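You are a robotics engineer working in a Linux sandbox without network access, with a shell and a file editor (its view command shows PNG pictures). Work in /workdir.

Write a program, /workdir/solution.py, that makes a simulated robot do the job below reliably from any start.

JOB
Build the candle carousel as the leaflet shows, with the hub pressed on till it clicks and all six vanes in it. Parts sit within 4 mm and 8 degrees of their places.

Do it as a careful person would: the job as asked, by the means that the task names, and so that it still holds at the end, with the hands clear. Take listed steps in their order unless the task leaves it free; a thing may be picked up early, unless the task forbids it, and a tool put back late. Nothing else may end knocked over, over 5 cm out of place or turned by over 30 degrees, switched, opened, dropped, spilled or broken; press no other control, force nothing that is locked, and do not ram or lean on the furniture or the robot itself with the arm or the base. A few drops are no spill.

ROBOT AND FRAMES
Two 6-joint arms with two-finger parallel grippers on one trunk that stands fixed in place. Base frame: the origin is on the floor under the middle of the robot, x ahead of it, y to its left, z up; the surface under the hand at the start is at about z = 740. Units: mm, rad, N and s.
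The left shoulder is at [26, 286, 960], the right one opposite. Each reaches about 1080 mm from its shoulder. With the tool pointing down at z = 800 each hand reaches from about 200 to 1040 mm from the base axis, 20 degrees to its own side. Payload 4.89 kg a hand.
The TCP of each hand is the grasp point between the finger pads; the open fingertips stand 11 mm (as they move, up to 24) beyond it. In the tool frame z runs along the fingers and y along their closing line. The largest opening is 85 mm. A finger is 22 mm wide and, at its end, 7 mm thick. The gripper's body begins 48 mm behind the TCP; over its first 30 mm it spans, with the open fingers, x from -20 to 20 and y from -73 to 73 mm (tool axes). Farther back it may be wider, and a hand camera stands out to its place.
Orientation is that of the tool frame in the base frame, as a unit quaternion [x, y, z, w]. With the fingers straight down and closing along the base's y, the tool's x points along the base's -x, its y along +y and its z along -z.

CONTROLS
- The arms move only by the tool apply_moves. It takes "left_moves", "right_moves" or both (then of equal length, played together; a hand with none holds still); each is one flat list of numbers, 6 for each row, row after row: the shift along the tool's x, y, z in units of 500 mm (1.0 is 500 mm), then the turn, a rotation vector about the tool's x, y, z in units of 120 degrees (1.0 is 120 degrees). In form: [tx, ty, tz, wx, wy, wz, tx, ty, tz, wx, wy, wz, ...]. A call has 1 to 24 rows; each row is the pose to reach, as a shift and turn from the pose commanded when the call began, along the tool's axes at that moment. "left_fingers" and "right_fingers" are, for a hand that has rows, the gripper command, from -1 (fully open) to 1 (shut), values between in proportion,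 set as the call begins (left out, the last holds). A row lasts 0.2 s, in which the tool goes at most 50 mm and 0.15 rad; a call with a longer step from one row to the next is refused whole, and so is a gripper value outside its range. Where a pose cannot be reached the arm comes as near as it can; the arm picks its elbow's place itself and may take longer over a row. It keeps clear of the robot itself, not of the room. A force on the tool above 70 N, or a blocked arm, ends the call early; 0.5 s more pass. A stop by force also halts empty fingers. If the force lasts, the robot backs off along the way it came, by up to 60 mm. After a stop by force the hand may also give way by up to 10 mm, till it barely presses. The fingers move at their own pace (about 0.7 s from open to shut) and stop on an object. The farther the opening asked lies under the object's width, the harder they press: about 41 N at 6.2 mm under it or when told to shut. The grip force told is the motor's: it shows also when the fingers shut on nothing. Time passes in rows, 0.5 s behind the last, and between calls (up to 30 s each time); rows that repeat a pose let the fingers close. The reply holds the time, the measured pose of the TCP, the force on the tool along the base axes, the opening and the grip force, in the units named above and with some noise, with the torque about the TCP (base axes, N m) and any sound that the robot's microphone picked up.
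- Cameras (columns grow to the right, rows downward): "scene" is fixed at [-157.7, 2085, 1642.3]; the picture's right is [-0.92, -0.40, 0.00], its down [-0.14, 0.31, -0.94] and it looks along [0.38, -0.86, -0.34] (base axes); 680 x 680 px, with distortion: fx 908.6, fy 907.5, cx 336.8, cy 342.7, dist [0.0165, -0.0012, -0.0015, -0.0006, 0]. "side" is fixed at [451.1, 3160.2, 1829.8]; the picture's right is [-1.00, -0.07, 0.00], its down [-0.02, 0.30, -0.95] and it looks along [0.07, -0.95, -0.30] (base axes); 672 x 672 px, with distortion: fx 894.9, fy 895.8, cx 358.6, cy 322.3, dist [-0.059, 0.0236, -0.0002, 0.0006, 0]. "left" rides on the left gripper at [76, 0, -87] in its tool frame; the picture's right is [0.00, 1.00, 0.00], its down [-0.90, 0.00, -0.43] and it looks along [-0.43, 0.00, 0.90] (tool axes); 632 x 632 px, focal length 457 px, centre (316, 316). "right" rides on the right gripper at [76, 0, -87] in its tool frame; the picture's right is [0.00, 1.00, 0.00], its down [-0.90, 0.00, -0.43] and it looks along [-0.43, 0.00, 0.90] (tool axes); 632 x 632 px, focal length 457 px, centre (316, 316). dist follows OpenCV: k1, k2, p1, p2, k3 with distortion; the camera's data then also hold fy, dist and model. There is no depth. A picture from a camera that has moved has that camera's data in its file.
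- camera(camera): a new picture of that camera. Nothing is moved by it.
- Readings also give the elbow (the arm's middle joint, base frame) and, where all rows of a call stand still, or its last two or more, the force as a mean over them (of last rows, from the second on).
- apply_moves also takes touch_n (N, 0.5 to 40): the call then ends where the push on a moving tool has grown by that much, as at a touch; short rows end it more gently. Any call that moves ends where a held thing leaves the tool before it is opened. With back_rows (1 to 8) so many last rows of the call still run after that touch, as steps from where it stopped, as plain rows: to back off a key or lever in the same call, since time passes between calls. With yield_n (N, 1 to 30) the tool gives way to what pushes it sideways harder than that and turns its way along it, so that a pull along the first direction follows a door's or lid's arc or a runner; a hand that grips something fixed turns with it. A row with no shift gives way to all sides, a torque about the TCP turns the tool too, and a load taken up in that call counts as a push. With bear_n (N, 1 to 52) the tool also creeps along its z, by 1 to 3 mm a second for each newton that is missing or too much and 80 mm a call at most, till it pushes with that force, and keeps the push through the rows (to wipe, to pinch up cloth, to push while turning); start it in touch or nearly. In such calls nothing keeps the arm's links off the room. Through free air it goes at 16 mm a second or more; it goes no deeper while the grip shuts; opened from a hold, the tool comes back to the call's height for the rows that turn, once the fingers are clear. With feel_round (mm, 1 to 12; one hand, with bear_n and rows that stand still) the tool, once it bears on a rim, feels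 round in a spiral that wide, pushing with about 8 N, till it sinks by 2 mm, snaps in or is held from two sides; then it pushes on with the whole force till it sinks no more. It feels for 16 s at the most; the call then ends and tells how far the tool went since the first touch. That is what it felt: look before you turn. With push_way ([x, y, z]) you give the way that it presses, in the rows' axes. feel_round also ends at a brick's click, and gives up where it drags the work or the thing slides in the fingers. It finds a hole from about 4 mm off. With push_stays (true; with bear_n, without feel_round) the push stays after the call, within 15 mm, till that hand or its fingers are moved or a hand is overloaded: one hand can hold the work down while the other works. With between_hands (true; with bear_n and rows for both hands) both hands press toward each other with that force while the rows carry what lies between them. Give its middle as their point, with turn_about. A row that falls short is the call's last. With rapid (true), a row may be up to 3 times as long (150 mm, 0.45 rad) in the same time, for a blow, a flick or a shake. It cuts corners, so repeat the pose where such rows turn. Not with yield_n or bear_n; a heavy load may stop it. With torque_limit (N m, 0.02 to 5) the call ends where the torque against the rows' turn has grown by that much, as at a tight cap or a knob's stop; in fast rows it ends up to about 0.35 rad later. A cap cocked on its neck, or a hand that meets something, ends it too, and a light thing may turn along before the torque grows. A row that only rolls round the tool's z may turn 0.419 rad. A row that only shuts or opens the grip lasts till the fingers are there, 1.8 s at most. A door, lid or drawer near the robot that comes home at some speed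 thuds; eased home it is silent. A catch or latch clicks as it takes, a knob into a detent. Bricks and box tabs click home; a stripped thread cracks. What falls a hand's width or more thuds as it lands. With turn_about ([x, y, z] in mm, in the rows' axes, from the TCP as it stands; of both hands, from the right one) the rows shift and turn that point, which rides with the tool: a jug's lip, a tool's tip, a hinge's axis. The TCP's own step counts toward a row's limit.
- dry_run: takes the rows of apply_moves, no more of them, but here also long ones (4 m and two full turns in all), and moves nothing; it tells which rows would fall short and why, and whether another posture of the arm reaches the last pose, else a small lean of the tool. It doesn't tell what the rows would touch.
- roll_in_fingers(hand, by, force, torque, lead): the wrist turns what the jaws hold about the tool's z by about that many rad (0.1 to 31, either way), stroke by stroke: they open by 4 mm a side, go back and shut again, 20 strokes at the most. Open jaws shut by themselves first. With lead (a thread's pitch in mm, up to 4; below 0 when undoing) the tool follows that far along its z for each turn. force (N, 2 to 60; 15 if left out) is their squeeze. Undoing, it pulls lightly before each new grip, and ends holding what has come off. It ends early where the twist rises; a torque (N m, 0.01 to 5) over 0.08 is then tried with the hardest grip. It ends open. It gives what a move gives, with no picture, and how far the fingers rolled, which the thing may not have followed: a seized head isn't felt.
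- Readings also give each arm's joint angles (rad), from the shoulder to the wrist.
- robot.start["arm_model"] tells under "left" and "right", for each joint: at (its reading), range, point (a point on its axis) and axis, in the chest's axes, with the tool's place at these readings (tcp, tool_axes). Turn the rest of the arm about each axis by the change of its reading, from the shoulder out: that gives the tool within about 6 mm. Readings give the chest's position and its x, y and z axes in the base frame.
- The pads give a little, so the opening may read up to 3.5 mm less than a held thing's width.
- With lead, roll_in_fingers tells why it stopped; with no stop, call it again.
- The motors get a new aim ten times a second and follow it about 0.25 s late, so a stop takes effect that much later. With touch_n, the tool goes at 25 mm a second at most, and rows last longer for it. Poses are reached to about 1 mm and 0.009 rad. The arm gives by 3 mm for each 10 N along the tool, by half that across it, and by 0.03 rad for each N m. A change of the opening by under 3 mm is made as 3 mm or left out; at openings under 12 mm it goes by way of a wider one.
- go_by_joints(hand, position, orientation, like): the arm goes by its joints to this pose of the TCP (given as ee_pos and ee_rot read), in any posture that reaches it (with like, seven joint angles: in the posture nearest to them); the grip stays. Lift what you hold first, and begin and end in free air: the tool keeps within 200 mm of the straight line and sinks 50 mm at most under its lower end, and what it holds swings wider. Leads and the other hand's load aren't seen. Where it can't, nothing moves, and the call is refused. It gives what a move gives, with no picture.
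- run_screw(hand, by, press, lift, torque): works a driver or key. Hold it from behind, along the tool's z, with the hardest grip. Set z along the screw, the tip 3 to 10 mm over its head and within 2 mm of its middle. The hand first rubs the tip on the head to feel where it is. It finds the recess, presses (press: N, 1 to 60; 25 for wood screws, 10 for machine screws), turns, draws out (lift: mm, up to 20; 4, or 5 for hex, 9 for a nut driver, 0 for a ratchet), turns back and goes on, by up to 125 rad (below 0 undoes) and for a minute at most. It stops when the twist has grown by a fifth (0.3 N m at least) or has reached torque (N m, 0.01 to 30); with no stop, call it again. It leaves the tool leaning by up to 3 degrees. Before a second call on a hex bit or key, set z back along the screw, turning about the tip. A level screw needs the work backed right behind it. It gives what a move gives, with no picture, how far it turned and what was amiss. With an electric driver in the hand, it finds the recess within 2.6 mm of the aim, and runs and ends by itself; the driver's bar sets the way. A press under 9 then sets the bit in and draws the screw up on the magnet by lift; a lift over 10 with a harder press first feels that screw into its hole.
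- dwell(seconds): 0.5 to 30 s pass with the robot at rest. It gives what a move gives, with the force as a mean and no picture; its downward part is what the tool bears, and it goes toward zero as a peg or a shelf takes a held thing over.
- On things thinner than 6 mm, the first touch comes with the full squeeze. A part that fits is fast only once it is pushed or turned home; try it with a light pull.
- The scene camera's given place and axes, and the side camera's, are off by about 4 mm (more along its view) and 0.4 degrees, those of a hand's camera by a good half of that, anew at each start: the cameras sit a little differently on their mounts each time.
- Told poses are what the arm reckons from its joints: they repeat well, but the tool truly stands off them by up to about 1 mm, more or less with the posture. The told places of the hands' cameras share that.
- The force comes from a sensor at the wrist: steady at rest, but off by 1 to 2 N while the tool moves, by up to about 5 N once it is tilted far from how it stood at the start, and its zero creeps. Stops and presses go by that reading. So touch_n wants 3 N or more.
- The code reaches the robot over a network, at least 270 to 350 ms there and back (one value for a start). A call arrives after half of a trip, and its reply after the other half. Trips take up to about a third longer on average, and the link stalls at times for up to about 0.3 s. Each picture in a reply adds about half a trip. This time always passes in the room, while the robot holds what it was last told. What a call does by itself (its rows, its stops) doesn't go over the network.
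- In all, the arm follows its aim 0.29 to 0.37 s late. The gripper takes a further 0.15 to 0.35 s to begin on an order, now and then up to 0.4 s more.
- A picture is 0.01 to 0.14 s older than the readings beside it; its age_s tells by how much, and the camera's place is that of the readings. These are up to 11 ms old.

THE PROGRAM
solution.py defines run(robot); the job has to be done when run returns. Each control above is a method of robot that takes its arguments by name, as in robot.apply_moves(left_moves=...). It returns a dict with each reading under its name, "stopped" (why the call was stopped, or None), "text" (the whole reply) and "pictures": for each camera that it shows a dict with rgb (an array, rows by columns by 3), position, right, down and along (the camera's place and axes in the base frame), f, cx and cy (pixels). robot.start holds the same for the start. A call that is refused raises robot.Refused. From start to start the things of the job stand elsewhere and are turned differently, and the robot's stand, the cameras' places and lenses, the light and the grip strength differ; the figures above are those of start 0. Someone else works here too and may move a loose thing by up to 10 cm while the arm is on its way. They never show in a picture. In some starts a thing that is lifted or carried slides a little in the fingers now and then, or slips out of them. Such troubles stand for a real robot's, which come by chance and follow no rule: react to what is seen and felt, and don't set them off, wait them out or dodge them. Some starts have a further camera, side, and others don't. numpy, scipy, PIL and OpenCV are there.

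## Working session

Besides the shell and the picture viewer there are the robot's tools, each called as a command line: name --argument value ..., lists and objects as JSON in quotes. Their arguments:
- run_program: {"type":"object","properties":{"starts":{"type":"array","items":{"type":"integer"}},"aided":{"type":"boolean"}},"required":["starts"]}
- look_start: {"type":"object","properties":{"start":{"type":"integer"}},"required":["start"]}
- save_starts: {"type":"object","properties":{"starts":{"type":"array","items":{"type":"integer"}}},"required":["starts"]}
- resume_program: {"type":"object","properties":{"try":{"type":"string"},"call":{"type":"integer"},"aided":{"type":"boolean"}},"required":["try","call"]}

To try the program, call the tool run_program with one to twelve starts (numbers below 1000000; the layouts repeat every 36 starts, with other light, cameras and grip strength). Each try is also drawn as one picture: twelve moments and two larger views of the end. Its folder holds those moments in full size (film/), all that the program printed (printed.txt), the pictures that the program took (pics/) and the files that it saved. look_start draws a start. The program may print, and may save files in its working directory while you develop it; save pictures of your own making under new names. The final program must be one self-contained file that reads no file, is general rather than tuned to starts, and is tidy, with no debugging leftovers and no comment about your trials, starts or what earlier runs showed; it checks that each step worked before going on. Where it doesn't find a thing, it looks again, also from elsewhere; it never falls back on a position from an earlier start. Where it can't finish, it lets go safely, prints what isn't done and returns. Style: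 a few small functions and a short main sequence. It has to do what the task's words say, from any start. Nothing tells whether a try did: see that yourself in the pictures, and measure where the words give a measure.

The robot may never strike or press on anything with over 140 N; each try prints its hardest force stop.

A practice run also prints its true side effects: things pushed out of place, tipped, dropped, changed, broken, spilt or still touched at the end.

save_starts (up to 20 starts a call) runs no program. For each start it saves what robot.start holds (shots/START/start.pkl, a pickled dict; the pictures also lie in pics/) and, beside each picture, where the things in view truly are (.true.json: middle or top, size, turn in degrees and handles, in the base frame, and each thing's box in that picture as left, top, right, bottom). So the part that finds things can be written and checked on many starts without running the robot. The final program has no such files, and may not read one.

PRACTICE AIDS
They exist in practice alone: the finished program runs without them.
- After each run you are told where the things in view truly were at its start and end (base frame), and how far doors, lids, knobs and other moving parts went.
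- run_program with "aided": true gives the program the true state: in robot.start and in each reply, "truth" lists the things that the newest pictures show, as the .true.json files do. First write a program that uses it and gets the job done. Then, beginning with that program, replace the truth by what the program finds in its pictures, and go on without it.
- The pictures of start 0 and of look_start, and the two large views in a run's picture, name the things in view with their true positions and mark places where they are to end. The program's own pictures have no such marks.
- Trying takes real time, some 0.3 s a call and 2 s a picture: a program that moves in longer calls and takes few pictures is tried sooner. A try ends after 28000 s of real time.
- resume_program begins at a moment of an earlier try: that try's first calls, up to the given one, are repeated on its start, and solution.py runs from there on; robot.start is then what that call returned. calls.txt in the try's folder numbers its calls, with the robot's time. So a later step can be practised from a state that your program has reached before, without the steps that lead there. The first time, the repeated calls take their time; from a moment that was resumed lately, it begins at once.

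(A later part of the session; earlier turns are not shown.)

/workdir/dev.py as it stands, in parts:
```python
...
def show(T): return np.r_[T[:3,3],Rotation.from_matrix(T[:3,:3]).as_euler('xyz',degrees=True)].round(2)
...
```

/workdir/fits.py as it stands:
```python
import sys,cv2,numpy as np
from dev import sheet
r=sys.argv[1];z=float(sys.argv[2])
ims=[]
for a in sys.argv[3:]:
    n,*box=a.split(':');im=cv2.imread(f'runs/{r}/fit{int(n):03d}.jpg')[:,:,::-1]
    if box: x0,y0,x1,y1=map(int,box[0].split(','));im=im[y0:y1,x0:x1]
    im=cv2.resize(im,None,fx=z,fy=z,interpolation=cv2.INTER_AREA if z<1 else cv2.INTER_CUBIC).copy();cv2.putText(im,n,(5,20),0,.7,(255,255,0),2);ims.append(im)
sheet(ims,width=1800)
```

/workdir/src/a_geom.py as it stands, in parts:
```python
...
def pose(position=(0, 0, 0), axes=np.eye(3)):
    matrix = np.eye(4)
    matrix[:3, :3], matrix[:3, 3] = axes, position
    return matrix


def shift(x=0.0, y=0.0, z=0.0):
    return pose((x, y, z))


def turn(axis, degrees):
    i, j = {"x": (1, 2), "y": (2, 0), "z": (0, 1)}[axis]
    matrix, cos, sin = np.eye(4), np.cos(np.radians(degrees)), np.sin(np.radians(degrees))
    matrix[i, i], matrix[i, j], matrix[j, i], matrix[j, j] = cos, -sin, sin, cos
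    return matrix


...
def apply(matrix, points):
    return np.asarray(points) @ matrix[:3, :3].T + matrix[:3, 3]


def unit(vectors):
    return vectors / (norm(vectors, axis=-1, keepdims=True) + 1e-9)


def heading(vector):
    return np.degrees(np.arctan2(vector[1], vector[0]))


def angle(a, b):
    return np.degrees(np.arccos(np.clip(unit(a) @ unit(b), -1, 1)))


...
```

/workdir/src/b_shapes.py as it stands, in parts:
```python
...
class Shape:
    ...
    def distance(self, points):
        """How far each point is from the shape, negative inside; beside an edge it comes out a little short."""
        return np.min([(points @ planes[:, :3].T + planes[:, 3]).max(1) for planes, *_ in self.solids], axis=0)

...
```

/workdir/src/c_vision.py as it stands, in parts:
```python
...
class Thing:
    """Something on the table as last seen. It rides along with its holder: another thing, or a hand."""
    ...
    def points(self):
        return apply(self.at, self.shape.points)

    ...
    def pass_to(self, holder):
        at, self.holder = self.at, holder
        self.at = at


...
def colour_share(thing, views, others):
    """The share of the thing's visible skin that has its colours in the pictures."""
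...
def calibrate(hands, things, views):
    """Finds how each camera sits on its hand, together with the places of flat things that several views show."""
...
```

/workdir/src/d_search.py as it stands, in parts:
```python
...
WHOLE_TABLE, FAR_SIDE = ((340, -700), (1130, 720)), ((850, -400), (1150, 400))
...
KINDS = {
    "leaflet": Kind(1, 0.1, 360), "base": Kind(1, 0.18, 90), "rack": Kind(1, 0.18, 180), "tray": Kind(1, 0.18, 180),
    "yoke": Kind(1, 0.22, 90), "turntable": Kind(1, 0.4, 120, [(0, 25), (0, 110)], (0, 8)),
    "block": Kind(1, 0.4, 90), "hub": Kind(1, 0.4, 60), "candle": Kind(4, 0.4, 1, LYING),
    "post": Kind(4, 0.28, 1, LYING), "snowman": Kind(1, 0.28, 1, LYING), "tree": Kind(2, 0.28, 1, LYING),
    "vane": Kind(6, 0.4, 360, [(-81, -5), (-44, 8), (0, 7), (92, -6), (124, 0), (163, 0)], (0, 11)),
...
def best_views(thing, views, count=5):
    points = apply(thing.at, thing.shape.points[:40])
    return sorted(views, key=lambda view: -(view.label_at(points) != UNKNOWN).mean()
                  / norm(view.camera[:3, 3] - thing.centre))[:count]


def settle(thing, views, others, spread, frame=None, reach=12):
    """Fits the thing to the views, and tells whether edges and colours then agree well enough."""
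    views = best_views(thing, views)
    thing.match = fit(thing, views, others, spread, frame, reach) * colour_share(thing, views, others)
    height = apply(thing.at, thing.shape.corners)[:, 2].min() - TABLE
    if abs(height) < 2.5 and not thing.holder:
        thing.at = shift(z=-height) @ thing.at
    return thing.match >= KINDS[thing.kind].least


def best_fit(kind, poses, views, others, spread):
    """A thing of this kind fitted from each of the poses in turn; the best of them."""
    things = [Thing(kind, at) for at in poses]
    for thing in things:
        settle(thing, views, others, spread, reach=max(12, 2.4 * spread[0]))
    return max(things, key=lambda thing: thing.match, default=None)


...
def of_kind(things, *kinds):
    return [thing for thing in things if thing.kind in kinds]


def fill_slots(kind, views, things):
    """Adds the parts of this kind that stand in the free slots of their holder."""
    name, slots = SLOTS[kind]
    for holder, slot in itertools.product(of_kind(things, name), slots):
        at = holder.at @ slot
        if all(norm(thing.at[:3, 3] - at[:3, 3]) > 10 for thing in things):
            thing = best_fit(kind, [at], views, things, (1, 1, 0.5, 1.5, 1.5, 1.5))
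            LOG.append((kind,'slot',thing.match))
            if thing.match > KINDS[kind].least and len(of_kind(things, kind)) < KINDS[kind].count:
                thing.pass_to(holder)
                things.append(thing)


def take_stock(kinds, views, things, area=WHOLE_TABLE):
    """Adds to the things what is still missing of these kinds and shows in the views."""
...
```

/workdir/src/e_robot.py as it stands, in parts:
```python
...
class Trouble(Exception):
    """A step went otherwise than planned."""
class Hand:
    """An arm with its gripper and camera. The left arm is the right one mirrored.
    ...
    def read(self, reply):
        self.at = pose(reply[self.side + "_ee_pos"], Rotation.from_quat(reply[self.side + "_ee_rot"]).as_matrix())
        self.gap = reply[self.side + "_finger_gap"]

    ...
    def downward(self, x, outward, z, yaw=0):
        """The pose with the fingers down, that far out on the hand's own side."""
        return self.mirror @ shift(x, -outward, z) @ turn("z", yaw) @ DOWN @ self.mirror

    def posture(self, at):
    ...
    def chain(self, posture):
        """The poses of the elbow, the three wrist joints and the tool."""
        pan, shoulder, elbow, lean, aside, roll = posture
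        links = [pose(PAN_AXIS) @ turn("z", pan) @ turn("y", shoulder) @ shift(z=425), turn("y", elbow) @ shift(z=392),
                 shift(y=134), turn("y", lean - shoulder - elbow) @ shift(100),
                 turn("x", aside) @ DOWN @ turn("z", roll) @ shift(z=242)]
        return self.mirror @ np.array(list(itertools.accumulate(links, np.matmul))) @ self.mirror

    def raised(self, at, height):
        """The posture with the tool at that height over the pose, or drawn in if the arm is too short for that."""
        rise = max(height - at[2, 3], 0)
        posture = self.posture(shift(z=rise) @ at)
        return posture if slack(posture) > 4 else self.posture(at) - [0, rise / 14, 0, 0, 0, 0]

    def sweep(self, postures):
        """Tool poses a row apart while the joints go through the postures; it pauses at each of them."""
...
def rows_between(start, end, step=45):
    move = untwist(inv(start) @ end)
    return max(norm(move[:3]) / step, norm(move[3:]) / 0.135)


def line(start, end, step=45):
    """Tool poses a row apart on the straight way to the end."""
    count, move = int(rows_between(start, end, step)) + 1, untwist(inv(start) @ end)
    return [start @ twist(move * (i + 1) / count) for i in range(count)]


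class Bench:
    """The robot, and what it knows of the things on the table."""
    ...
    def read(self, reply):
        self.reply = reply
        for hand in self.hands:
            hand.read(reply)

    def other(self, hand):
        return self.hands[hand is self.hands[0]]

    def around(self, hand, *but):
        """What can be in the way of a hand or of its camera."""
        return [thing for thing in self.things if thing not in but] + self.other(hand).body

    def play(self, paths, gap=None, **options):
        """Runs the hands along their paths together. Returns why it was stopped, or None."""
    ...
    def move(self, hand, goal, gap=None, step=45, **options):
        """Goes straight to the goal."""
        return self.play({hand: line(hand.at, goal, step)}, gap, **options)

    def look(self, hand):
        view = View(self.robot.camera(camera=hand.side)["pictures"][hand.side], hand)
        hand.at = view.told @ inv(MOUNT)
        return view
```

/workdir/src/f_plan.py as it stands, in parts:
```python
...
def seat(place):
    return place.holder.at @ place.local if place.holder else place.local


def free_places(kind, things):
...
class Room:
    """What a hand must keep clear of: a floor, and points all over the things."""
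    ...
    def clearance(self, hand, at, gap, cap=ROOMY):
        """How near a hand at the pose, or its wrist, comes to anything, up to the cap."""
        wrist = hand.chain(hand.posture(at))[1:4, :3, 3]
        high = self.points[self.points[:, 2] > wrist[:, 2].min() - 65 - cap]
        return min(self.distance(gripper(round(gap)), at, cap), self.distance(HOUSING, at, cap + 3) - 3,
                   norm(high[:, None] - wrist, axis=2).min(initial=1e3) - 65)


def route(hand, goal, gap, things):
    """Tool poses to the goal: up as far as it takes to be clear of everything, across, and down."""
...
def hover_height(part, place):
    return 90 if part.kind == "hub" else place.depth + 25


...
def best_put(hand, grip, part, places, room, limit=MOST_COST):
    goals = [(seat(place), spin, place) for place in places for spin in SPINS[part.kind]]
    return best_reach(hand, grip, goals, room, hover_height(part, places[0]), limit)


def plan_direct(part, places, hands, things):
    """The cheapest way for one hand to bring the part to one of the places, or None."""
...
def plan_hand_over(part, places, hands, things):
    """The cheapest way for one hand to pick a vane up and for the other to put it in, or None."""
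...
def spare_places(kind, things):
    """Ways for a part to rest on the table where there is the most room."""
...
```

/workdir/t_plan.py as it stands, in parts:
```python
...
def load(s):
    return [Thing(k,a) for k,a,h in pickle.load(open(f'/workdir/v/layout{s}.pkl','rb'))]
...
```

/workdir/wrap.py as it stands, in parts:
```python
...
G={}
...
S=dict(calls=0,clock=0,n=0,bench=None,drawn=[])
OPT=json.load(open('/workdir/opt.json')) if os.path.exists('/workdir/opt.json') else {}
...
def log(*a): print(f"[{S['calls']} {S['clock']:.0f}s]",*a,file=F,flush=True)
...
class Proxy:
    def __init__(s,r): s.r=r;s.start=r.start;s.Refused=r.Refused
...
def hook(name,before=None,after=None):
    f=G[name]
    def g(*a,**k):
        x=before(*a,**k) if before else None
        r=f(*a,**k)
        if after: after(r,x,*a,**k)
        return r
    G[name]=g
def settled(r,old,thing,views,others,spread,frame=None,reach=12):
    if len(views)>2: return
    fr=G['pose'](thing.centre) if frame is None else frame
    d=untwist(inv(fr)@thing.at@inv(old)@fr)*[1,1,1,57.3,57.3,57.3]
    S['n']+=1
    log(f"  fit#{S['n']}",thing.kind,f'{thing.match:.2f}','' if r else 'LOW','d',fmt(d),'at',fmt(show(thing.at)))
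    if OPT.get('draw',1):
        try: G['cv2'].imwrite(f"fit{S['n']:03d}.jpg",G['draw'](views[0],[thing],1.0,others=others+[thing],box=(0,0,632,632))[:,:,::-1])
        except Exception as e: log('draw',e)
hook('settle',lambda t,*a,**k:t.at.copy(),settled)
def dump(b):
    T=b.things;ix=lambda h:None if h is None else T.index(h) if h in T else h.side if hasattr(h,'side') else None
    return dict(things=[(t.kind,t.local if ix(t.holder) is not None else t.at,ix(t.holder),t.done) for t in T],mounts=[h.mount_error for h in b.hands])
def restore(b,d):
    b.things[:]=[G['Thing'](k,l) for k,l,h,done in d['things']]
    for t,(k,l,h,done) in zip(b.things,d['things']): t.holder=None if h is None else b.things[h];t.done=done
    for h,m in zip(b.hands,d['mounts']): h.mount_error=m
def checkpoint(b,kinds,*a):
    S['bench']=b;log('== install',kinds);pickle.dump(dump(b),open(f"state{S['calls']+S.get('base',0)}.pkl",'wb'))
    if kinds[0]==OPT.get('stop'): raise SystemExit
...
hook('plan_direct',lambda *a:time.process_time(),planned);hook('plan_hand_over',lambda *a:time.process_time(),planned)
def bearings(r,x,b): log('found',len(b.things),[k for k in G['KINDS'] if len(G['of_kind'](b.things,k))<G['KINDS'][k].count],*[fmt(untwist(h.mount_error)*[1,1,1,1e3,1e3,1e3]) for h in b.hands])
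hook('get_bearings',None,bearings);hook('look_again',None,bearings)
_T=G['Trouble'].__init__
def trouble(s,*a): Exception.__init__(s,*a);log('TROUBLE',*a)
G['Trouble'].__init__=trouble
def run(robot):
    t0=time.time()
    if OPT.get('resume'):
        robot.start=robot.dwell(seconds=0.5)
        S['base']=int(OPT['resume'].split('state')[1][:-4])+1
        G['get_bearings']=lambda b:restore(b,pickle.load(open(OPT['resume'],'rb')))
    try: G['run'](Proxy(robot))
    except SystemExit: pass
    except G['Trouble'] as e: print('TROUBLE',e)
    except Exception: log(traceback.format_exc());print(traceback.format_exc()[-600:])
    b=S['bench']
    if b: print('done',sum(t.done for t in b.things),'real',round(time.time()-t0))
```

```bash
cd /workdir && python3 - <<'E'
p='src/d_search.py';s=open(p).read()
old=s[s.index('def settle('):s.index('def best_fit(')]
new='''def put_on_table(thing):
    """Sets a thing that is about on the table exactly on it, and upright if it is nearly so."""
    at = thing.at
    if angle(at[:3, 2], UP) < 3:
        at = pose(thing.centre) @ turn("z", heading(at[:, 0])) @ pose(-thing.shape.centre)
    height = apply(at, thing.shape.corners)[:, 2].min() - TABLE
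    if abs(height) < 2.5:
        thing.at = shift(z=-height) @ at


def settle(thing, views, others, spread, frame=None, reach=12):
    """Fits the thing to the views, and tells whether edges and colours then agree well enough."""
    views = best_views(thing, views)
    if not thing.holder:
        put_on_table(thing)
    thing.match = fit(thing, views, others, spread, frame, reach) * colour_share(thing, views, others)
    return thing.match >= KINDS[thing.kind].least


'''
s=s.replace(old,new)
s=s.replace("""            things.append(thing)


LOG=[]""","""            put_on_table(thing)
            things.append(thing)


LOG=[]


""")
open(p,'w').write(s)
E
cat > src/g_work.py <<'E'
# ---------------------------------------------------------------- looking around

SURVEY = [(500, 150, 0), (500, 450, 0), (780, 450, 0), (780, 150, 0), (720, 220, 90), (720, 480, 90)]
SURVEY_HEIGHT, PARKED = 1085, (420, 560, 1100)
# How far a fit may move a thing, in mm and degrees.
RESTING, HELD = (3, 3, 0.7, 1, 1, 4), (2, 1.5, 2, 1, 4, 1)
HOLDING = {"base": (2, 2, 1, 0.2, 0.2, 1), "turntable": (1.5, 1.5, 1, 1.5, 1.5, 6), "hub": (2, 2, 1, 1, 1, 6)}


def offset(a, b):
    return norm((a - b)[:3, 3])


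def travel(bench, hand, goal, gap=None):
    stopped = bench.play({hand: route(hand, goal, gap or hand.gap, bench.around(hand, hand.load))}, gap)
    if stopped or offset(hand.at, goal) > 4:
        raise Trouble(f"the {hand.side} hand did not arrive ({stopped})")


def park(bench, hand):
    if offset(hand.at, hand.downward(*PARKED)) > 10:
        travel(bench, hand, hand.downward(*PARKED))


def survey(bench, variant):
    """Pictures of the whole table from both hands; each variant takes them from other spots."""
    views, aside = [], (variant > 0) * apply(turn("z", 137 * variant), (45, 0, 0))
    bench.play({hand: line(hand.at, hand.chain(hand.raised(hand.at, SURVEY_HEIGHT))[-1]) for hand in bench.hands})
    for x, outward, yaw in SURVEY:
        spot = x + aside[0], outward + aside[1] / 2, SURVEY_HEIGHT, yaw + aside[1] / 2
        bench.play({hand: hand.sweep([hand.posture(hand.at), hand.posture(hand.downward(*spot))])
                    for hand in bench.hands}, 85)
        views += [bench.look(hand) for hand in bench.hands]
    return views


def look_around(bench, variant):
    """Forgets the loose things that are no longer where they were, and looks for all that are missing."""
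    views, things = survey(bench, variant), bench.things
    if not things:
        take_stock(["leaflet"], views, things, FAR_SIDE)
        take_stock(["base", "rack", "tray", "yoke"], views, things)
        calibrate(bench.hands, of_kind(things, "base", "rack", "tray", "yoke"), views)
    for thing in [thing for thing in things if not thing.done and thing.kind != "leaflet"]:
        if not settle(thing, views, [other for other in things if other is not thing], RESTING):
            things.remove(thing)
    take_stock(list(KINDS)[1:], views, things)


def check_on(bench, thing, view, spread, frame=None):
    if not settle(thing, [view], bench.around(view.hand, thing), spread, frame):
        raise Trouble(f"the {thing.kind} is not where it was")


def measure_load(bench, view):
    """Finds how the part now sits in the fingers; it may have slid or swung between the pads."""
    part, pads = view.hand.load, view.hand.at @ shift(z=14)
    others, before, fits = bench.around(view.hand, part), part.at, []
    for swing, slide in itertools.product((0, 10, -10, 25, -25, 45, -45, 70, -70), (0, 6)):
        part.at = shift(z=-slide) @ pads @ turn("y", swing) @ inv(pads) @ before
        settle(part, [view], others, HELD, pads, reach=16)
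        fits.append((part.match + 0.04 * (not fits), part.at))
        if part.match > 0.55:
            break
    match, part.at = max(fits, key=lambda each: each[0])
    if match < 0.3:
        part.at = before
        raise Trouble(f"the {part.kind} does not show in the fingers")


# ---------------------------------------------------------------- handling

# Where to aim on one try after another, off the place as it was seen.
NUDGES = [(0, 0), (0, 0), (1, 0), (-1, 0), (0, 1), (0, -1), (0, 0)]


def grasp(bench, part, reach, approach):
    """Looks at the part from where the hand hovers, moves in along the approach and shuts the fingers on it."""
    hand, grip = reach.hand, reach.grip
    check_on(bench, part, bench.look(hand), RESTING)
    tool = part.at @ reach.spin @ grip.tool
    start = pose(0.8 * approach) @ tool
    bench.play({hand: line(hand.at, start) + line(start, tool)}, touch_n=5)
    if offset(hand.at, tool) > 2.5:
        bench.move(hand, start)
        raise Trouble(f"the fingers met something on their way to the {part.kind}")
    bench.move(hand, hand.at, gap=0)
    if not -4.5 < hand.gap - grip.width < 3:
        bench.move(hand, hand.at, gap=grip.width + SPARE_GAP)
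        bench.move(hand, start)
        raise Trouble(f"the fingers did not shut on the {part.kind}")
    part.holder, part.local = hand, inv(turn("z", heading(reach.spin[:, 0])) @ grip.tool)
    hand.load, hand.load_gap = part, hand.gap


def let_go(bench, hand, holder=None):
    hand.load.pass_to(holder)
    hand.load = None
    bench.move(hand, hand.at, gap=hand.gap + SPARE_GAP)
    bench.move(hand, shift(z=PICK_RISE) @ hand.at)


def pick_up(bench, part, reach):
    hand, rise = reach.hand, PICK_RISE * UP
    park(bench, bench.other(hand))
    travel(bench, hand, pose(rise) @ part.at @ reach.spin @ reach.grip.tool, reach.grip.width + SPARE_GAP)
    grasp(bench, part, reach, rise)
    bench.move(hand, pose(rise) @ hand.at, step=20)
    measure_load(bench, bench.look(hand))


def hand_over(bench, part, plan):
    giver, taker, grip = plan.pick.hand, plan.put.hand, plan.put.grip
    travel(bench, giver, plan.meeting @ inv(part.local))
    measure_load(bench, bench.look(giver))
    back = -BACK_OFF * (part.at @ grip.tool)[:3, 2]
    travel(bench, taker, pose(back) @ part.at @ grip.tool, grip.width + SPARE_GAP)
    grasp(bench, part, plan.put, back)
    giver.load = None
    bench.move(giver, giver.at, gap=giver.gap + SPARE_GAP)
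    bench.move(giver, giver.at @ shift(z=-2 * BACK_OFF))
    park(bench, giver)
    measure_load(bench, bench.look(taker))


def carry(bench, hand, places):
    """Brings the held part over one of the places. Returns how, or None if the way it is held rules them all out."""
    part = hand.load
    reach = best_put(hand, Grip(inv(part.local), hand.gap, 0), part, places, Room(bench.around(hand, part)))
    if reach:
        travel(bench, hand, shift(z=hover_height(part, reach.place)) @ seating(reach))
    return reach


def seating(reach):
    """The pose of the tool in which the part that it holds is in its place."""
    return seat(reach.place) @ reach.spin @ inv(reach.hand.load.local)


def set_down(bench, hand):
    """Puts the held part on a free spot of the table."""
    places = spare_places(hand.load.kind, bench.around(hand, hand.load))
    park(bench, bench.other(hand))
    if not carry(bench, hand, places):
        travel(bench, hand, shift(*(places[0].local - hand.load.at)[:2, 3], 1000 - hand.at[2, 3]) @ hand.at)
    lowest = min(thing.points[:, 2].min() for thing in hand.body + [hand.load])
    bench.move(hand, shift(z=TABLE - 8 - lowest) @ hand.at, step=4, touch_n=4)
    let_go(bench, hand)


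def aim(bench, reach):
    """Looks at the held part and at its place. Returns the pose of the tool that seats it."""
    view, holder, part = bench.look(reach.hand), reach.place.holder, reach.hand.load
    measure_load(bench, view)
    check_on(bench, holder, view, HOLDING[holder.kind], holder.at)
    if part.kind == "yoke" and (part.at - seat(reach.place))[2, 3] > 35:
        turntable, = of_kind(bench.things, "turntable")
        check_on(bench, turntable, view, HOLDING["turntable"], turntable.at)
        return shift(*(turntable.at @ shift(z=158) - seat(reach.place))[:2, 3]) @ seating(reach)
    return seating(reach)


def press(bench, hand, force):
    bench.play({hand: [hand.at] * 3}, bear_n=force, push_way=(-hand.at[2, :3]).tolist())


def lower_in(bench, reach, nudge):
    """Lowers the held part into its place, aiming anew on the way. Tells whether it got to the bottom."""
    hand, kind, tool = reach.hand, reach.hand.load.kind, seating(reach)
    for height in {"yoke": (48, 22, 17, 17), "hub": (19,)}.get(kind, [reach.place.depth + 3] * 2):
        planned, tool = tool, pose(unit(tool[:3, :2].T * [1, 1, 0]).T @ nudge) @ aim(bench, reach)
        if rows_between(planned, tool, 15) > 0.6 or bench.move(hand, shift(z=height) @ tool, touch_n=8):
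            return False
    bench.move(hand, shift(z=-4) @ tool, step=2.5, touch_n=8)
    if (hand.at - tool)[2, 3] < reach.place.depth - 3 and ((hand.at - tool)[2, 3] > 1.5 or kind in ("hub", "vane")):
        press(bench, hand, 48 if kind == "hub" else 20)
    return (hand.at - tool)[2, 3] < 2.5


def put_in(bench, hand, places):
    part = hand.load
    for nudge in NUDGES:
        reach = carry(bench, hand, places)
        if not reach:
            break
        if lower_in(bench, reach, nudge):
            let_go(bench, hand, reach.place.holder)
            check_on(bench, part, bench.look(hand), RESTING)
            error = inv(seat(reach.place)) @ part.at
            if norm(error[:3, 3]) > 3.5 or angle(error[:3, 2], UP) > 6:
                raise Trouble(f"the {part.kind} does not sit in its place")
            part.done = True
            return
        rise = seat(reach.place)[2, 3] + hover_height(part, reach.place) - part.at[2, 3]
        bench.move(hand, shift(z=max(rise, 0)) @ hand.at, step=10)
        measure_load(bench, bench.look(hand))
    raise Trouble(f"the {part.kind} does not go into its place")


def install(bench, kinds):
    """Puts one more part of these kinds in its place."""
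    loose = [thing for thing in of_kind(bench.things, *kinds) if not thing.done]
    for part in sorted(loose, key=lambda thing: thing.at[2, 2] > 0.8):
        places = free_places(part.kind, bench.things)
        if part.kind != "vane":
            places = [max(places, key=lambda place: norm((seat(place)[:3, 3] - PAN_AXIS)[:2]))]
        plan = plan_direct(part, places, bench.hands, bench.things)
        if not plan and part.kind == "vane":
            plan = plan_hand_over(part, places, bench.hands, bench.things)
        if plan:
            pick_up(bench, part, plan.pick)
            if plan.meeting is not None:
                hand_over(bench, part, plan)
            return put_in(bench, plan.put.hand, places)
    raise Trouble(f"no way was found to fetch a {kinds[-1]}")


STEPS = [("turntable",), ("snowman", "tree"), ("candle",), ("post",), ("yoke",), ("hub",), ("vane",)]
MOST_TRIES = 8


def missing(bench, kinds):
    return sum(KINDS[kind].count for kind in kinds) - sum(thing.done for thing in of_kind(bench.things, *kinds))


def free_hands(bench):
    for hand in bench.hands:
        if hand.load:
            set_down(bench, hand)


def run(robot):
    bench = Bench(robot)
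    for attempt in range(MOST_TRIES):
        try:
            free_hands(bench)
            look_around(bench, attempt)
            for kinds in STEPS:
                while missing(bench, kinds):
                    install(bench, kinds)
            break
        except (Trouble, robot.Refused) as trouble:
            print(trouble)
    for hand in bench.hands:
        park(bench, hand)
E
python3 - <<'E'
p='wrap.py';s=open(p).read()
s=s.replace("def bearings(r,x,b): log","def bearings(r,x,b,*a): log")
s=s.replace("hook('get_bearings',None,bearings);hook('look_again',None,bearings)","hook('look_around',None,bearings)")
s=s.replace("def trouble(s,*a): Exception.__init__(s,*a);log('TROUBLE',*a)","""def trouble(s,*a):
    Exception.__init__(s,*a);log('TROUBLE',*a);S['troubles']=S.get('troubles',0)+1
    if S['troubles']>OPT.get('troubles',99): print('TROUBLE',*a);raise SystemExit""")
s=s.replace("""        G['get_bearings']=lambda b:restore(b,pickle.load(open(OPT['resume'],'rb')))""","""        la=G['look_around'];G['look_around']=lambda b,v:la(b,v) if v else restore(b,pickle.load(open(OPT['resume'],'rb')))""")
s=s.replace("""    if len(views)>2: return
""","""    if len(views)>2 or S.get('quiet'): return
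""")
s=s.replace("hook('settle',lambda t,*a,**k:t.at.copy(),settled)","""hook('settle',lambda t,*a,**k:t.at.copy(),settled)
_ml=G['measure_load']
def measure_load(b,view):
    p=view.hand.load;old=p.at.copy();S['quiet']=1;t0=time.process_time()
    try: _ml(b,view)
    finally:
        S['quiet']=0;o=b.around(view.hand,p);keep=p.at.copy()
        p.match=G['fit'](p,[view],o,(.01,.01,.01,.01,.01,.01),reach=3)*G['colour_share'](p,[view],o);p.at=keep
        settled(p.match>.3,old,p,[view],o,None,view.hand.at@G['shift'](z=14))
G['measure_load']=measure_load""")
open(p,'w').write(s)
E
echo '{"troubles":2,"resume":"/workdir/runs/010_start0/state35.pkl"}' > opt.json; cat solution.py; python3 -c "import wrap"; export OMP_NUM_THREADS=1; python3 t_plan.py 0 1
```

```text
import sys; sys.path.insert(0,'/workdir')
from wrap import run
0 [752.   7.] 12s tR15:2+12 HLw26/-15:5+5 HLw26/-15:5+7 HLw26/0:7+6 vL0:3+6 vL0:3+7 vR0:3+7
1 [817. -21.] 13s HLw26/-15:5+5 HRw26/-15:8+6 HRw26/-15:12+7 HLw26/-15:5+8 vL-15:8+6 vR-15:8+10
```

resume_program --try "010_start0" --call 35

```text
start 0: the program ran to its end; ended at 212 s after 66 calls; force stops 1, the hardest at 84 N; side effects: cc snowman on the floor; picture: runs/011_start0/film.png
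truly, at the start (base frame, mm): carousel base middle [753.0, 7.0, 762.0], turned -106.0 degrees; carousel turntable middle [553.0, -218.0, 820.0], turned -154.0 degrees; wooden tree middle [582.0, -64.0, 772.0], turned -87.0 degrees; wooden tree middle [737.0, -420.0, 772.0], turned 161.0 degrees; wooden snowman middle [882.0, -416.0, 772.0], turned -96.0 degrees; turned post middle [899.0, -189.0, 819.0], turned -117.0 degrees; red candle middle [849.0, -163.0, 780.0], turned -117.0 degrees; turned post middle [873.0, -238.0, 819.0], turned -117.0 degrees; red candle middle [824.0, -212.0, 780.0], turned -117.0 degrees; turned post middle [848.0, -287.0, 819.0], turned -117.0 degrees; red candle middle [799.0, -261.0, 780.0], turned -117.0 degrees; turned post middle [823.0, -335.0, 819.0], turned -117.0 degrees; red candle middle [773.0, -310.0, 780.0], turned -117.0 degrees; cross yoke middle [776.0, 308.0, 746.0], turned -58.0 degrees; fan vane middle [527.0, 515.0, 751.0], turned -104.0 degrees; fan vane middle [618.0, 360.0, 765.0], turned 1.0 degrees
truly, at the end (base frame, mm): carousel base middle [753.0, 7.0, 762.0], turned -106.0 degrees; carousel turntable middle [753.0, 7.0, 843.0], turned -121.0 degrees; wooden tree middle [784.0, 24.0, 816.0], turned -175.0 degrees; wooden tree middle [722.0, 26.0, 816.0], turned 161.0 degrees; wooden snowman middle [358.0, -400.0, 13.0], turned -30.0 degrees; turned post middle [899.0, -189.0, 819.0], turned -117.0 degrees; red candle middle [849.0, -163.0, 780.0], turned -117.0 degrees; turned post middle [873.0, -238.0, 819.0], turned -117.0 degrees; red candle middle [824.0, -212.0, 780.0], turned -117.0 degrees; turned post middle [848.0, -287.0, 819.0], turned -117.0 degrees; red candle middle [799.0, -261.0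, 780.0], turned -117.0 degrees; turned post middle [823.0, -335.0, 819.0], turned -117.0 degrees; red candle middle [773.0, -310.0, 780.0], turned -117.0 degrees; cross yoke middle [776.0, 308.0, 746.0], turned -58.0 degrees; fan vane middle [527.0, 515.0, 751.0], turned -104.0 degrees; fan vane middle [618.0, 360.0, 765.0], turned 1.0 degrees
the right hand did not arrive (stopped in row 22 (right hand): the force on the tool passed its limit at 84 N (the readings are from after the stop); the commanded pose is now the measured one)
the right hand did not arrive (None)
TROUBLE no way was found to fetch a tree
done 3 real 438
```

```bash
cd /workdir && cut -c1-250 runs/011_start0/log.txt; python3 fits.py 011_start0 0.55 1 2 3 4 5 6 7 8 9 10
```

```text
[0 0s] == install ('snowman', 'tree')
[0 0s] plan snowman (881.2 -415.3 739.2 -0.1 0.0 0.2) 0.2s right w19 (-0 0 65 180 0 180) cost 1.3; right w19 (-0 0 65 180 0 180) cost 2.0;
[1 80s]    mv r 18 {'right_fingers': 0.22} (881.4 -415.1 863.9) F(0.2 -0.7 0.7) gap 32.9  
[2 80s]   fit#1 snowman 0.52  d (1.1 0.1 0.1 0.1 0.3 -2.2) at (882.1 -415.1 739.4 -0.0 0.3 -2.1)
[3 84s]    mv r 3 {'touch_n': 5} (883.1 -415.8 804.7) F(-0.3 -0.5 0.2) gap 32.9  
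[4 86s]    mv r 1 {'right_fingers': 1.0} (883.1 -415.8 804.8) F(0.0 -0.5 0.3) gap 18.9  
[5 88s]    mv r 4  (882.8 -415.6 864.9) F(-0.5 0.0 -0.3) gap 18.9  
[6 88s]   fit#2 snowman 0.44  d (-0.9 -0.3 1.3 -0.4 -0.0 0.1) at (882.7 -415.2 798.4 0.5 0.3 -2.4)
[7 94s]    mv r 22  (769.3 19.9 951.1) F(-1.9 -1.7 -3.7) gap 24.4 STOP stops so far: 1, the hardest at 84 N | stopped in row 22 (right hand): the force on the tool passed its limit at 84 N (the readings are from after the stop); the commanded pose is
[7 94s] TROUBLE the right hand did not arrive (stopped in row 22 (right hand): the force on the tool passed its limit at 84 N (the readings are from after the stop); the commanded pose is now the measured one)
[8 99s]    mv r 19  (478.4 -160.1 858.9) F(0.0 0.0 0.3) gap 24.4  stops so far: 1, the hardest at 84 N
[8 99s] TROUBLE the right hand did not arrive (None)
[9 102s]    mv r 6  (478.8 -159.9 835.5) F(0.4 0.0 0.4) gap 24.4  stops so far: 1, the hardest at 84 N
[10 105s]    mv r 10 {'touch_n': 4} (478.8 -159.8 799.3) F(-0.3 0.0 0.1) gap 24.4  stops so far: 1, the hardest at 84 N
[11 106s]    mv r 1 {'right_fingers': 0.1} (478.7 -159.8 799.3) F(-0.4 0.0 0.1) gap 38.9  heard: thud, thud | stops so far: 1, the hardest at 84 N
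[12 108s]    mv r 2  (479.3 -159.8 859.3) F(-0.4 -0.5 0.1) gap 38.9  stops so far: 1, the hardest at 84 N
[13 110s]    mv lr 6  (419.9 558.5 1099.3) F(0.0 -0.3 -0.6) gap 85.1  stops so far: 1, the hardest at 84 N
[14 113s]    mv lr 13 {'left_fingers': -1.0, 'right_fingers': -1.0} (502.4 127.7 1085.3) F(-0.3 0.6 -0.9) gap 85.1  stops so far: 1, the hardest at 84 N
[17 117s]    mv lr 9 {'left_fingers': -1.0, 'right_fingers': -1.0} (502.6 427.2 1084.6) F(0.4 -0.4 -0.1) gap 85.1  stops so far: 1, the hardest at 84 N
[20 121s]    mv lr 8 {'left_fingers': -1.0, 'right_fingers': -1.0} (782.4 426.3 1084.5) F(0.3 0.7 0.0) gap 85.1  stops so far: 1, the hardest at 84 N
[23 125s]    mv lr 8 {'left_fingers': -1.0, 'right_fingers': -1.0} (783.0 127.2 1084.5) F(-0.3 0.4 -0.8) gap 85.1  stops so far: 1, the hardest at 84 N
[26 130s]    mv lr 13 {'left_fingers': -1.0, 'right_fingers': -1.0} (724.0 196.9 1084.9) F(0.2 -0.1 -0.9) gap 85.1  stops so far: 1, the hardest at 84 N
[29 133s]    mv lr 7 {'left_fingers': -1.0, 'right_fingers': -1.0} (723.5 457.0 1085.6) F(0.7 -0.4 -1.1) gap 85.1  stops so far: 1, the hardest at 84 N
[31 133s] found 24 ['snowman'] (-0.7 -0.3 2.8 1.7 -0.2 3.5) (-0.0 -1.0 -4.5 -1.2 -1.0 3.1)
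[31 133s] == install ('snowman', 'tree')
[31 133s] plan tree (582.0 -64.0 740.7 -0.0 -0.0 -2.7) 1.8s left w24 (-8 0 48 180 30 180) cost 3.4; left w24 (-8 0 48 180 30 180) cost 2.9;
[32 145s]    mv r 13  (420.2 -560.0 1098.8) F(0.2 -0.5 0.1) gap 84.7  stops so far: 1, the hardest at 84 N
[33 150s]    mv l 19 {'left_fingers': 0.11} (574.4 -58.7 847.6) F(0.6 -0.5 -1.4) gap 37.7  stops so far: 1, the hardest at 84 N
[34 150s]   fit#3 tree 0.66  d (1.7 -1.2 -1.3 0.7 1.0 -0.1) at (583.2 -64.8 739.5 0.6 1.0 -2.8)
[35 154s]    mv l 3 {'touch_n': 5} (576.9 -61.2 787.7) F(0.0 0.2 -0.5) gap 37.7  stops so far: 1, the hardest at 84 N
[36 156s]    mv l 1 {'left_fingers': 1.0} (576.9 -61.2 787.7) F(0.1 0.2 -0.6) gap 25.2  stops so far: 1, the hardest at 84 N
[37 158s]    mv l 4  (576.8 -60.9 847.6) F(0.2 -0.3 -1.8) gap 25.2  stops so far: 1, the hardest at 84 N
[38 158s]   fit#4 tree 0.62  d (0.1 -0.9 -1.1 -0.1 0.9 0.1) at (582.0 -64.6 801.0 1.3 1.7 -2.8)
[39 164s]    mv l 24  (788.2 30.5 898.5) F(0.3 2.4 -1.4) gap 25.2  stops so far: 1, the hardest at 84 N
[40 165s]    mv l 1  (788.6 32.3 862.0) F(0.3 3.1 -1.7) gap 25.2  stops so far: 1, the hardest at 84 N
[41 165s]   fit#5 tree 0.63  d (-0.1 -0.0 0.3 0.1 0.1 0.1) at (783.8 26.4 815.4 0.2 0.1 -90.6)
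[41 165s]   fit#6 turntable 0.78  d (0.9 -0.4 -0.2 -0.3 -0.4 0.7) at (752.1 7.1 755.2 -0.0 -0.1 -89.7)
[42 168s]    mv l 1 {'touch_n': 8} (787.8 32.1 839.1) F(0.3 2.9 -1.6) gap 25.2  stops so far: 1, the hardest at 84 N
[43 168s]   fit#7 tree 0.60  d (0.0 0.0 -0.0 0.0 0.2 0.0) at (783.3 25.7 792.4 -0.2 0.2 -89.7)
[43 168s]   fit#8 turntable 0.73  d (0.3 0.2 0.1 0.1 0.0 -0.1) at (752.3 6.9 755.3 0.0 -0.1 -89.8)
[44 169s]    mv l 1 {'touch_n': 8} (788.3 31.2 839.2) F(0.5 3.1 -1.3) gap 25.2  stops so far: 1, the hardest at 84 N
[45 172s]    mv l 6 {'touch_n': 8} (788.4 32.4 830.1) F(0.4 3.0 4.6) gap 25.2  stops so far: 1, the hardest at 84 N
[46 174s]    mv l 1 {'left_fingers': 0.08} (788.5 32.5 830.0) F(0.5 2.6 -1.0) gap 39.6  stops so far: 1, the hardest at 84 N
[47 175s]    mv l 2  (788.1 32.6 887.0) F(1.0 2.4 -2.5) gap 39.6  stops so far: 1, the hardest at 84 N
[48 175s]   fit#9 tree 0.63  d (-0.8 -1.1 1.1 0.7 -0.3 0.5) at (782.9 24.6 784.4 0.2 0.2 -89.3)
[48 175s] == install ('snowman', 'tree')
[48 175s] plan tree (735.9 -419.9 741.3 0.0 -0.1 1.1) 0.8s right w24 (-8 0 48 180 30 180) cost 3.5; right w24 (-8 0 48 180 30 180) cost 1.4;
[49 182s]    mv l 24  (423.3 560.3 1101.8) F(-0.1 0.1 -0.8) gap 39.6  stops so far: 1, the hardest at 84 N
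[50 183s]    mv l 1  (420.0 559.9 1100.7) F(0.9 0.4 -0.4) gap 39.6  stops so far: 1, the hardest at 84 N
[51 188s]    mv r 15 {'right_fingers': 0.11} (726.1 -419.6 849.3) F(0.7 -1.2 1.1) gap 38.5  stops so far: 1, the hardest at 84 N
[52 188s]   fit#10 tree 0.70  d (2.1 0.6 -1.5 -0.1 1.4 0.3) at (737.3 -419.4 739.8 -0.0 1.3 1.3)
[53 192s]    mv r 3 {'touch_n': 5} (730.8 -419.7 788.0) F(1.1 -0.8 1.4) gap 38.5  stops so far: 1, the hardest at 84 N
[54 194s]    mv r 1 {'right_fingers': 1.0} (730.8 -419.7 788.0) F(0.8 -0.8 1.5) gap 25.2  stops so far: 1, the hardest at 84 N
[55 195s]    mv r 4  (730.5 -419.6 847.7) F(1.0 -0.6 0.4) gap 25.2  stops so far: 1, the hardest at 84 N
[56 195s]   fit#11 tree 0.57  d (0.4 -0.5 -1.5 -0.2 0.9 0.2) at (736.0 -419.1 800.9 0.2 2.2 1.3)
[57 201s]    mv r 22  (713.9 24.8 862.7) F(1.1 -1.0 0.9) gap 25.2  stops so far: 1, the hardest at 84 N
[58 201s]   fit#12 tree 0.59  d (0.0 -0.0 -0.0 0.0 0.1 0.1) at (721.5 24.7 815.6 -0.1 0.1 0.2)
[58 201s]   fit#13 turntable 0.76  d (-1.1 0.6 0.6 -0.1 0.1 -0.8) at (752.8 8.0 755.9 -0.0 0.0 -90.6)
[59 204s]    mv r 1 {'touch_n': 8} (714.8 25.8 839.9) F(1.0 -0.9 0.6) gap 25.2  stops so far: 1, the hardest at 84 N
[60 204s]   fit#14 tree 0.53  d (0.1 -0.0 -0.1 0.0 -0.1 0.1) at (722.0 25.7 793.2 -0.1 0.1 -1.0)
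[60 204s]   fit#15 turntable 0.72  d (0.1 0.0 0.2 0.1 0.1 -0.1) at (752.9 7.8 756.0 0.0 0.1 -90.7)
[61 206s]    mv r 1 {'touch_n': 8} (714.3 26.6 840.8) F(1.1 -0.7 0.7) gap 25.2  stops so far: 1, the hardest at 84 N
[62 208s]    mv r 6 {'touch_n': 8} (714.0 27.0 830.9) F(-0.4 -1.4 7.8) gap 25.2  stops so far: 1, the hardest at 84 N
[63 211s]    mv r 1 {'right_fingers': 0.08} (713.9 27.0 830.8) F(1.0 -1.2 1.1) gap 39.6  stops so far: 1, the hardest at 84 N
[64 212s]    mv r 2  (714.5 26.8 887.0) F(1.3 -0.8 0.9) gap 39.6  stops so far: 1, the hardest at 84 N
[65 212s]   fit#16 tree 0.63  d (0.8 0.2 0.6 -0.3 0.6 0.0) at (722.2 26.9 785.1 0.3 0.2 -0.6)
[65 212s] == install ('snowman', 'tree')
[65 212s] TROUBLE no way was found to fetch a tree
```

View /workdir/v/m.png

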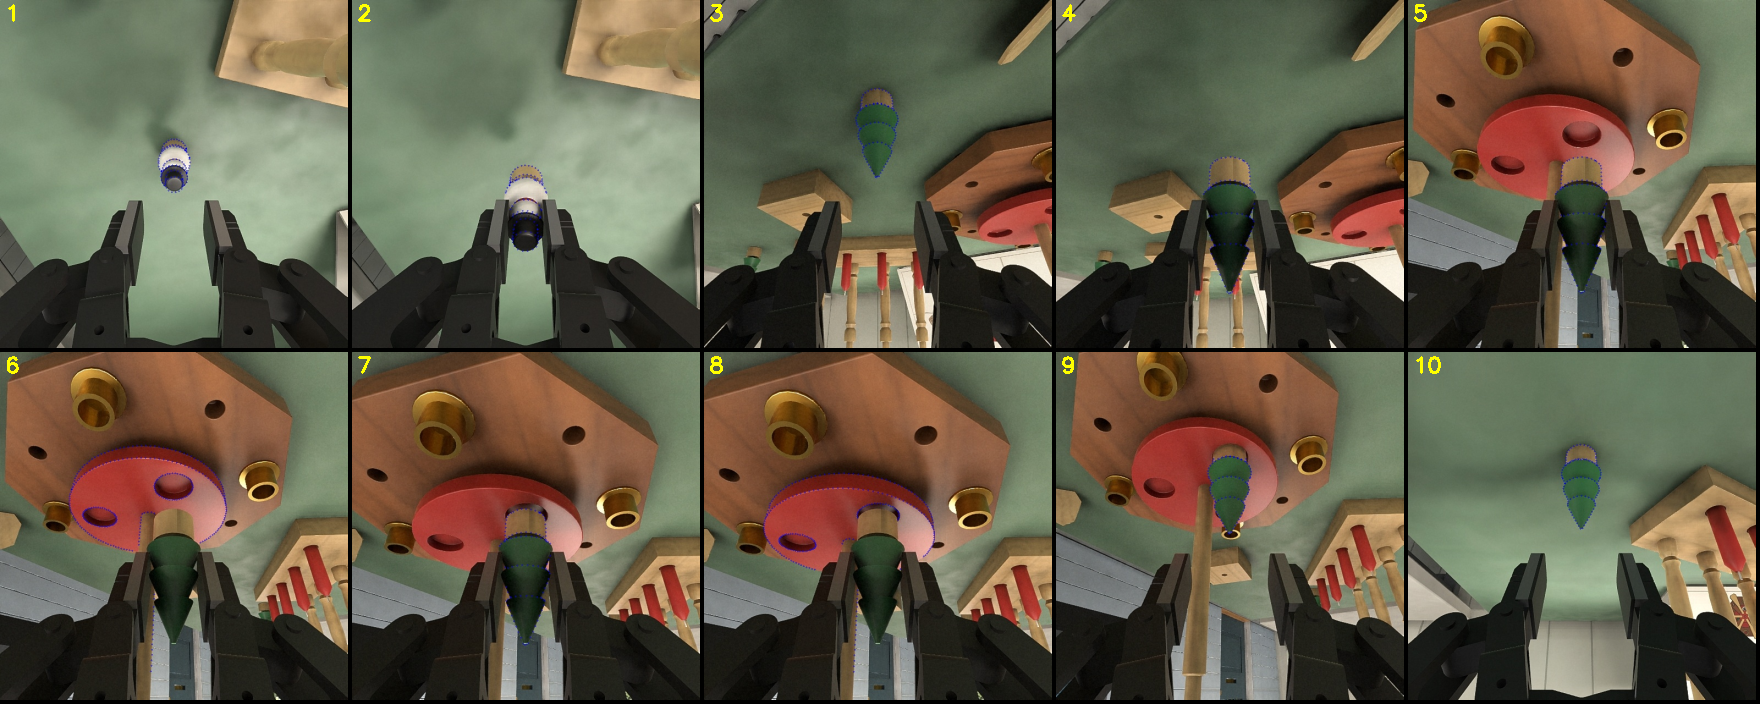

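```bash
cd /workdir && sed -n 40,46p runs/011_start0/calls.txt | cut -c1-200; ls runs/011_start0 runs/011_start0/film; cat > t_route.py <<'E'
from dev import *
d=pickle.load(open('runs/010_start0/state35.pkl','rb'))
T=[Thing(k,l) for k,l,h,done in d['things']]
for t,(k,l,h,done) in zip(T,d['things']): t.holder=None if h is None else T[h];t.done=done
H=[Hand(n) for n in SIDES];part,=of_kind(T,'snowman')
places=free_places('snowman',T);places=[max(places,key=lambda p:norm((seat(p)[:3,3]-PAN_AXIS)[:2]))]
plan=plan_direct(part,places,H,T);h=plan.pick.hand
h.at=shift(z=60)@part.at@plan.pick.spin@plan.pick.grip.tool;h.gap=19
part.holder,part.local=h,inv(plan.pick.grip.tool);h.load=part
goal=shift(z=31)@seating(plan.put)
others=[t for t in T if t is not part];room=Room(others)
print(show(of_kind(T,'turntable')[0].at))
for at in route(h,goal,19,others):
    print(show(at),round(room.clearance(h,at,19,50),1),round(room.distance(part.shape,at@part.local,50),1),h.posture(at).round())
E
python3 t_route.py
```

```text
40 86.0 s apply_moves
41 87.8 s apply_moves
42 88.1 s camera
43 94.2 s apply_moves
44 99.4 s apply_moves
45 101.8 s apply_moves
46 104.7 s apply_moves
runs/011_start0:
calls.txt
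film
film.png
fit001.jpg
fit002.jpg
fit003.jpg
fit004.jpg
fit005.jpg
fit006.jpg
fit007.jpg
fit008.jpg
fit009.jpg
fit010.jpg
fit011.jpg
fit012.jpg
fit013.jpg
fit014.jpg
fit015.jpg
fit016.jpg
log.txt
pics
printed.txt
solution.py
state101.pkl
state36.pkl
state67.pkl
state84.pkl

runs/011_start0/film:
00_0s.png
01_15s.png
02_46s.png
03_63s.png
04_80s.png
05_94s.png
06_113s.png
07_129s.png
08_154s.png
09_174s.png
10_194s.png
11_212s.png
[752.23   8.23 755.43  -0.07  -0.12 -90.51]
[ 881.21 -415.1   901.97 -179.85    0.03  165.17] 49.8 50.0 [-9. 50. 52. -0. -0.  6.]
[ 881.21 -415.1   939.47 -179.85    0.03  165.17] 50.0 50.0 [-9. 49. 49. -0. -0.  6.]
[ 881.21 -415.1   976.97 -179.85    0.03  165.17] 50.0 50.0 [-9. 49. 45. -0. -0.  6.]
[ 881.21 -415.1  1014.47 -179.85    0.03  165.17] 50.0 50.0 [-9. 49. 39. -0. -0.  6.]
[ 881.21 -415.1  1014.47 -179.85    0.03  165.17] 50.0 50.0 [-9. 49. 39. -0. -0.  6.]
[ 883.01 -374.24 1014.68 -179.86    0.02  167.83] 50.0 50.0 [-6. 49. 38. -0. -0.  6.]
[ 882.7  -333.18 1014.84 -179.86    0.01  170.5 ] 50.0 50.0 [-3. 50. 37.  0. -0.  6.]
[ 880.24 -292.03 1014.96 -179.87   -0.01  173.16] 50.0 50.0 [-0. 51. 35.  0. -0.  6.]
[ 875.63 -250.92 1015.05 -179.87   -0.02  175.83] 50.0 50.0 [ 2. 51. 34.  0. -0.  7.]
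[ 868.86 -209.96 1015.09 -179.88   -0.03  178.5 ] 50.0 50.0 [ 5. 52. 33.  0. -0.  7.]
[ 859.94 -169.26 1015.08 -179.88   -0.04 -178.84] 50.0 50.0 [ 8. 53. 32.  0. -0.  7.]
[ 848.88 -128.94 1015.04 -179.89   -0.05 -176.17] 50.0 50.0 [11. 53. 30.  0. -0.  7.]
[ 835.7   -89.13 1014.96 -179.89   -0.06 -173.51] 50.0 50.0 [14. 54. 29.  0. -0.  7.]
[ 820.42  -49.94 1014.84 -179.9    -0.07 -170.84] 50.0 50.0 [17. 55. 28.  0. -0.  8.]
[ 803.07  -11.47 1014.68 -179.9    -0.09 -168.17] 50.0 37.5 [20. 55. 27.  0. -0.  8.]
[ 783.68   26.14 1014.47 -179.9    -0.1  -165.51] 50.0 21.3 [23. 56. 25.  0. -0.  8.]
[ 783.68   26.14 1014.47 -179.9    -0.1  -165.51] 50.0 21.3 [23. 56. 25.  0. -0.  8.]
[ 783.68   26.14  969.68 -179.9    -0.1  -165.51] 20.5 9.1 [23. 55. 34.  0. -0.  8.]
[ 783.68   26.14  924.89 -179.9    -0.1  -165.51] 12.6 7.6 [23. 55. 40.  0. -0.  8.]
[ 783.68   26.14  880.1  -179.9    -0.1  -165.51] 9.8 8.2 [23. 57. 44.  0. -0.  8.]
```

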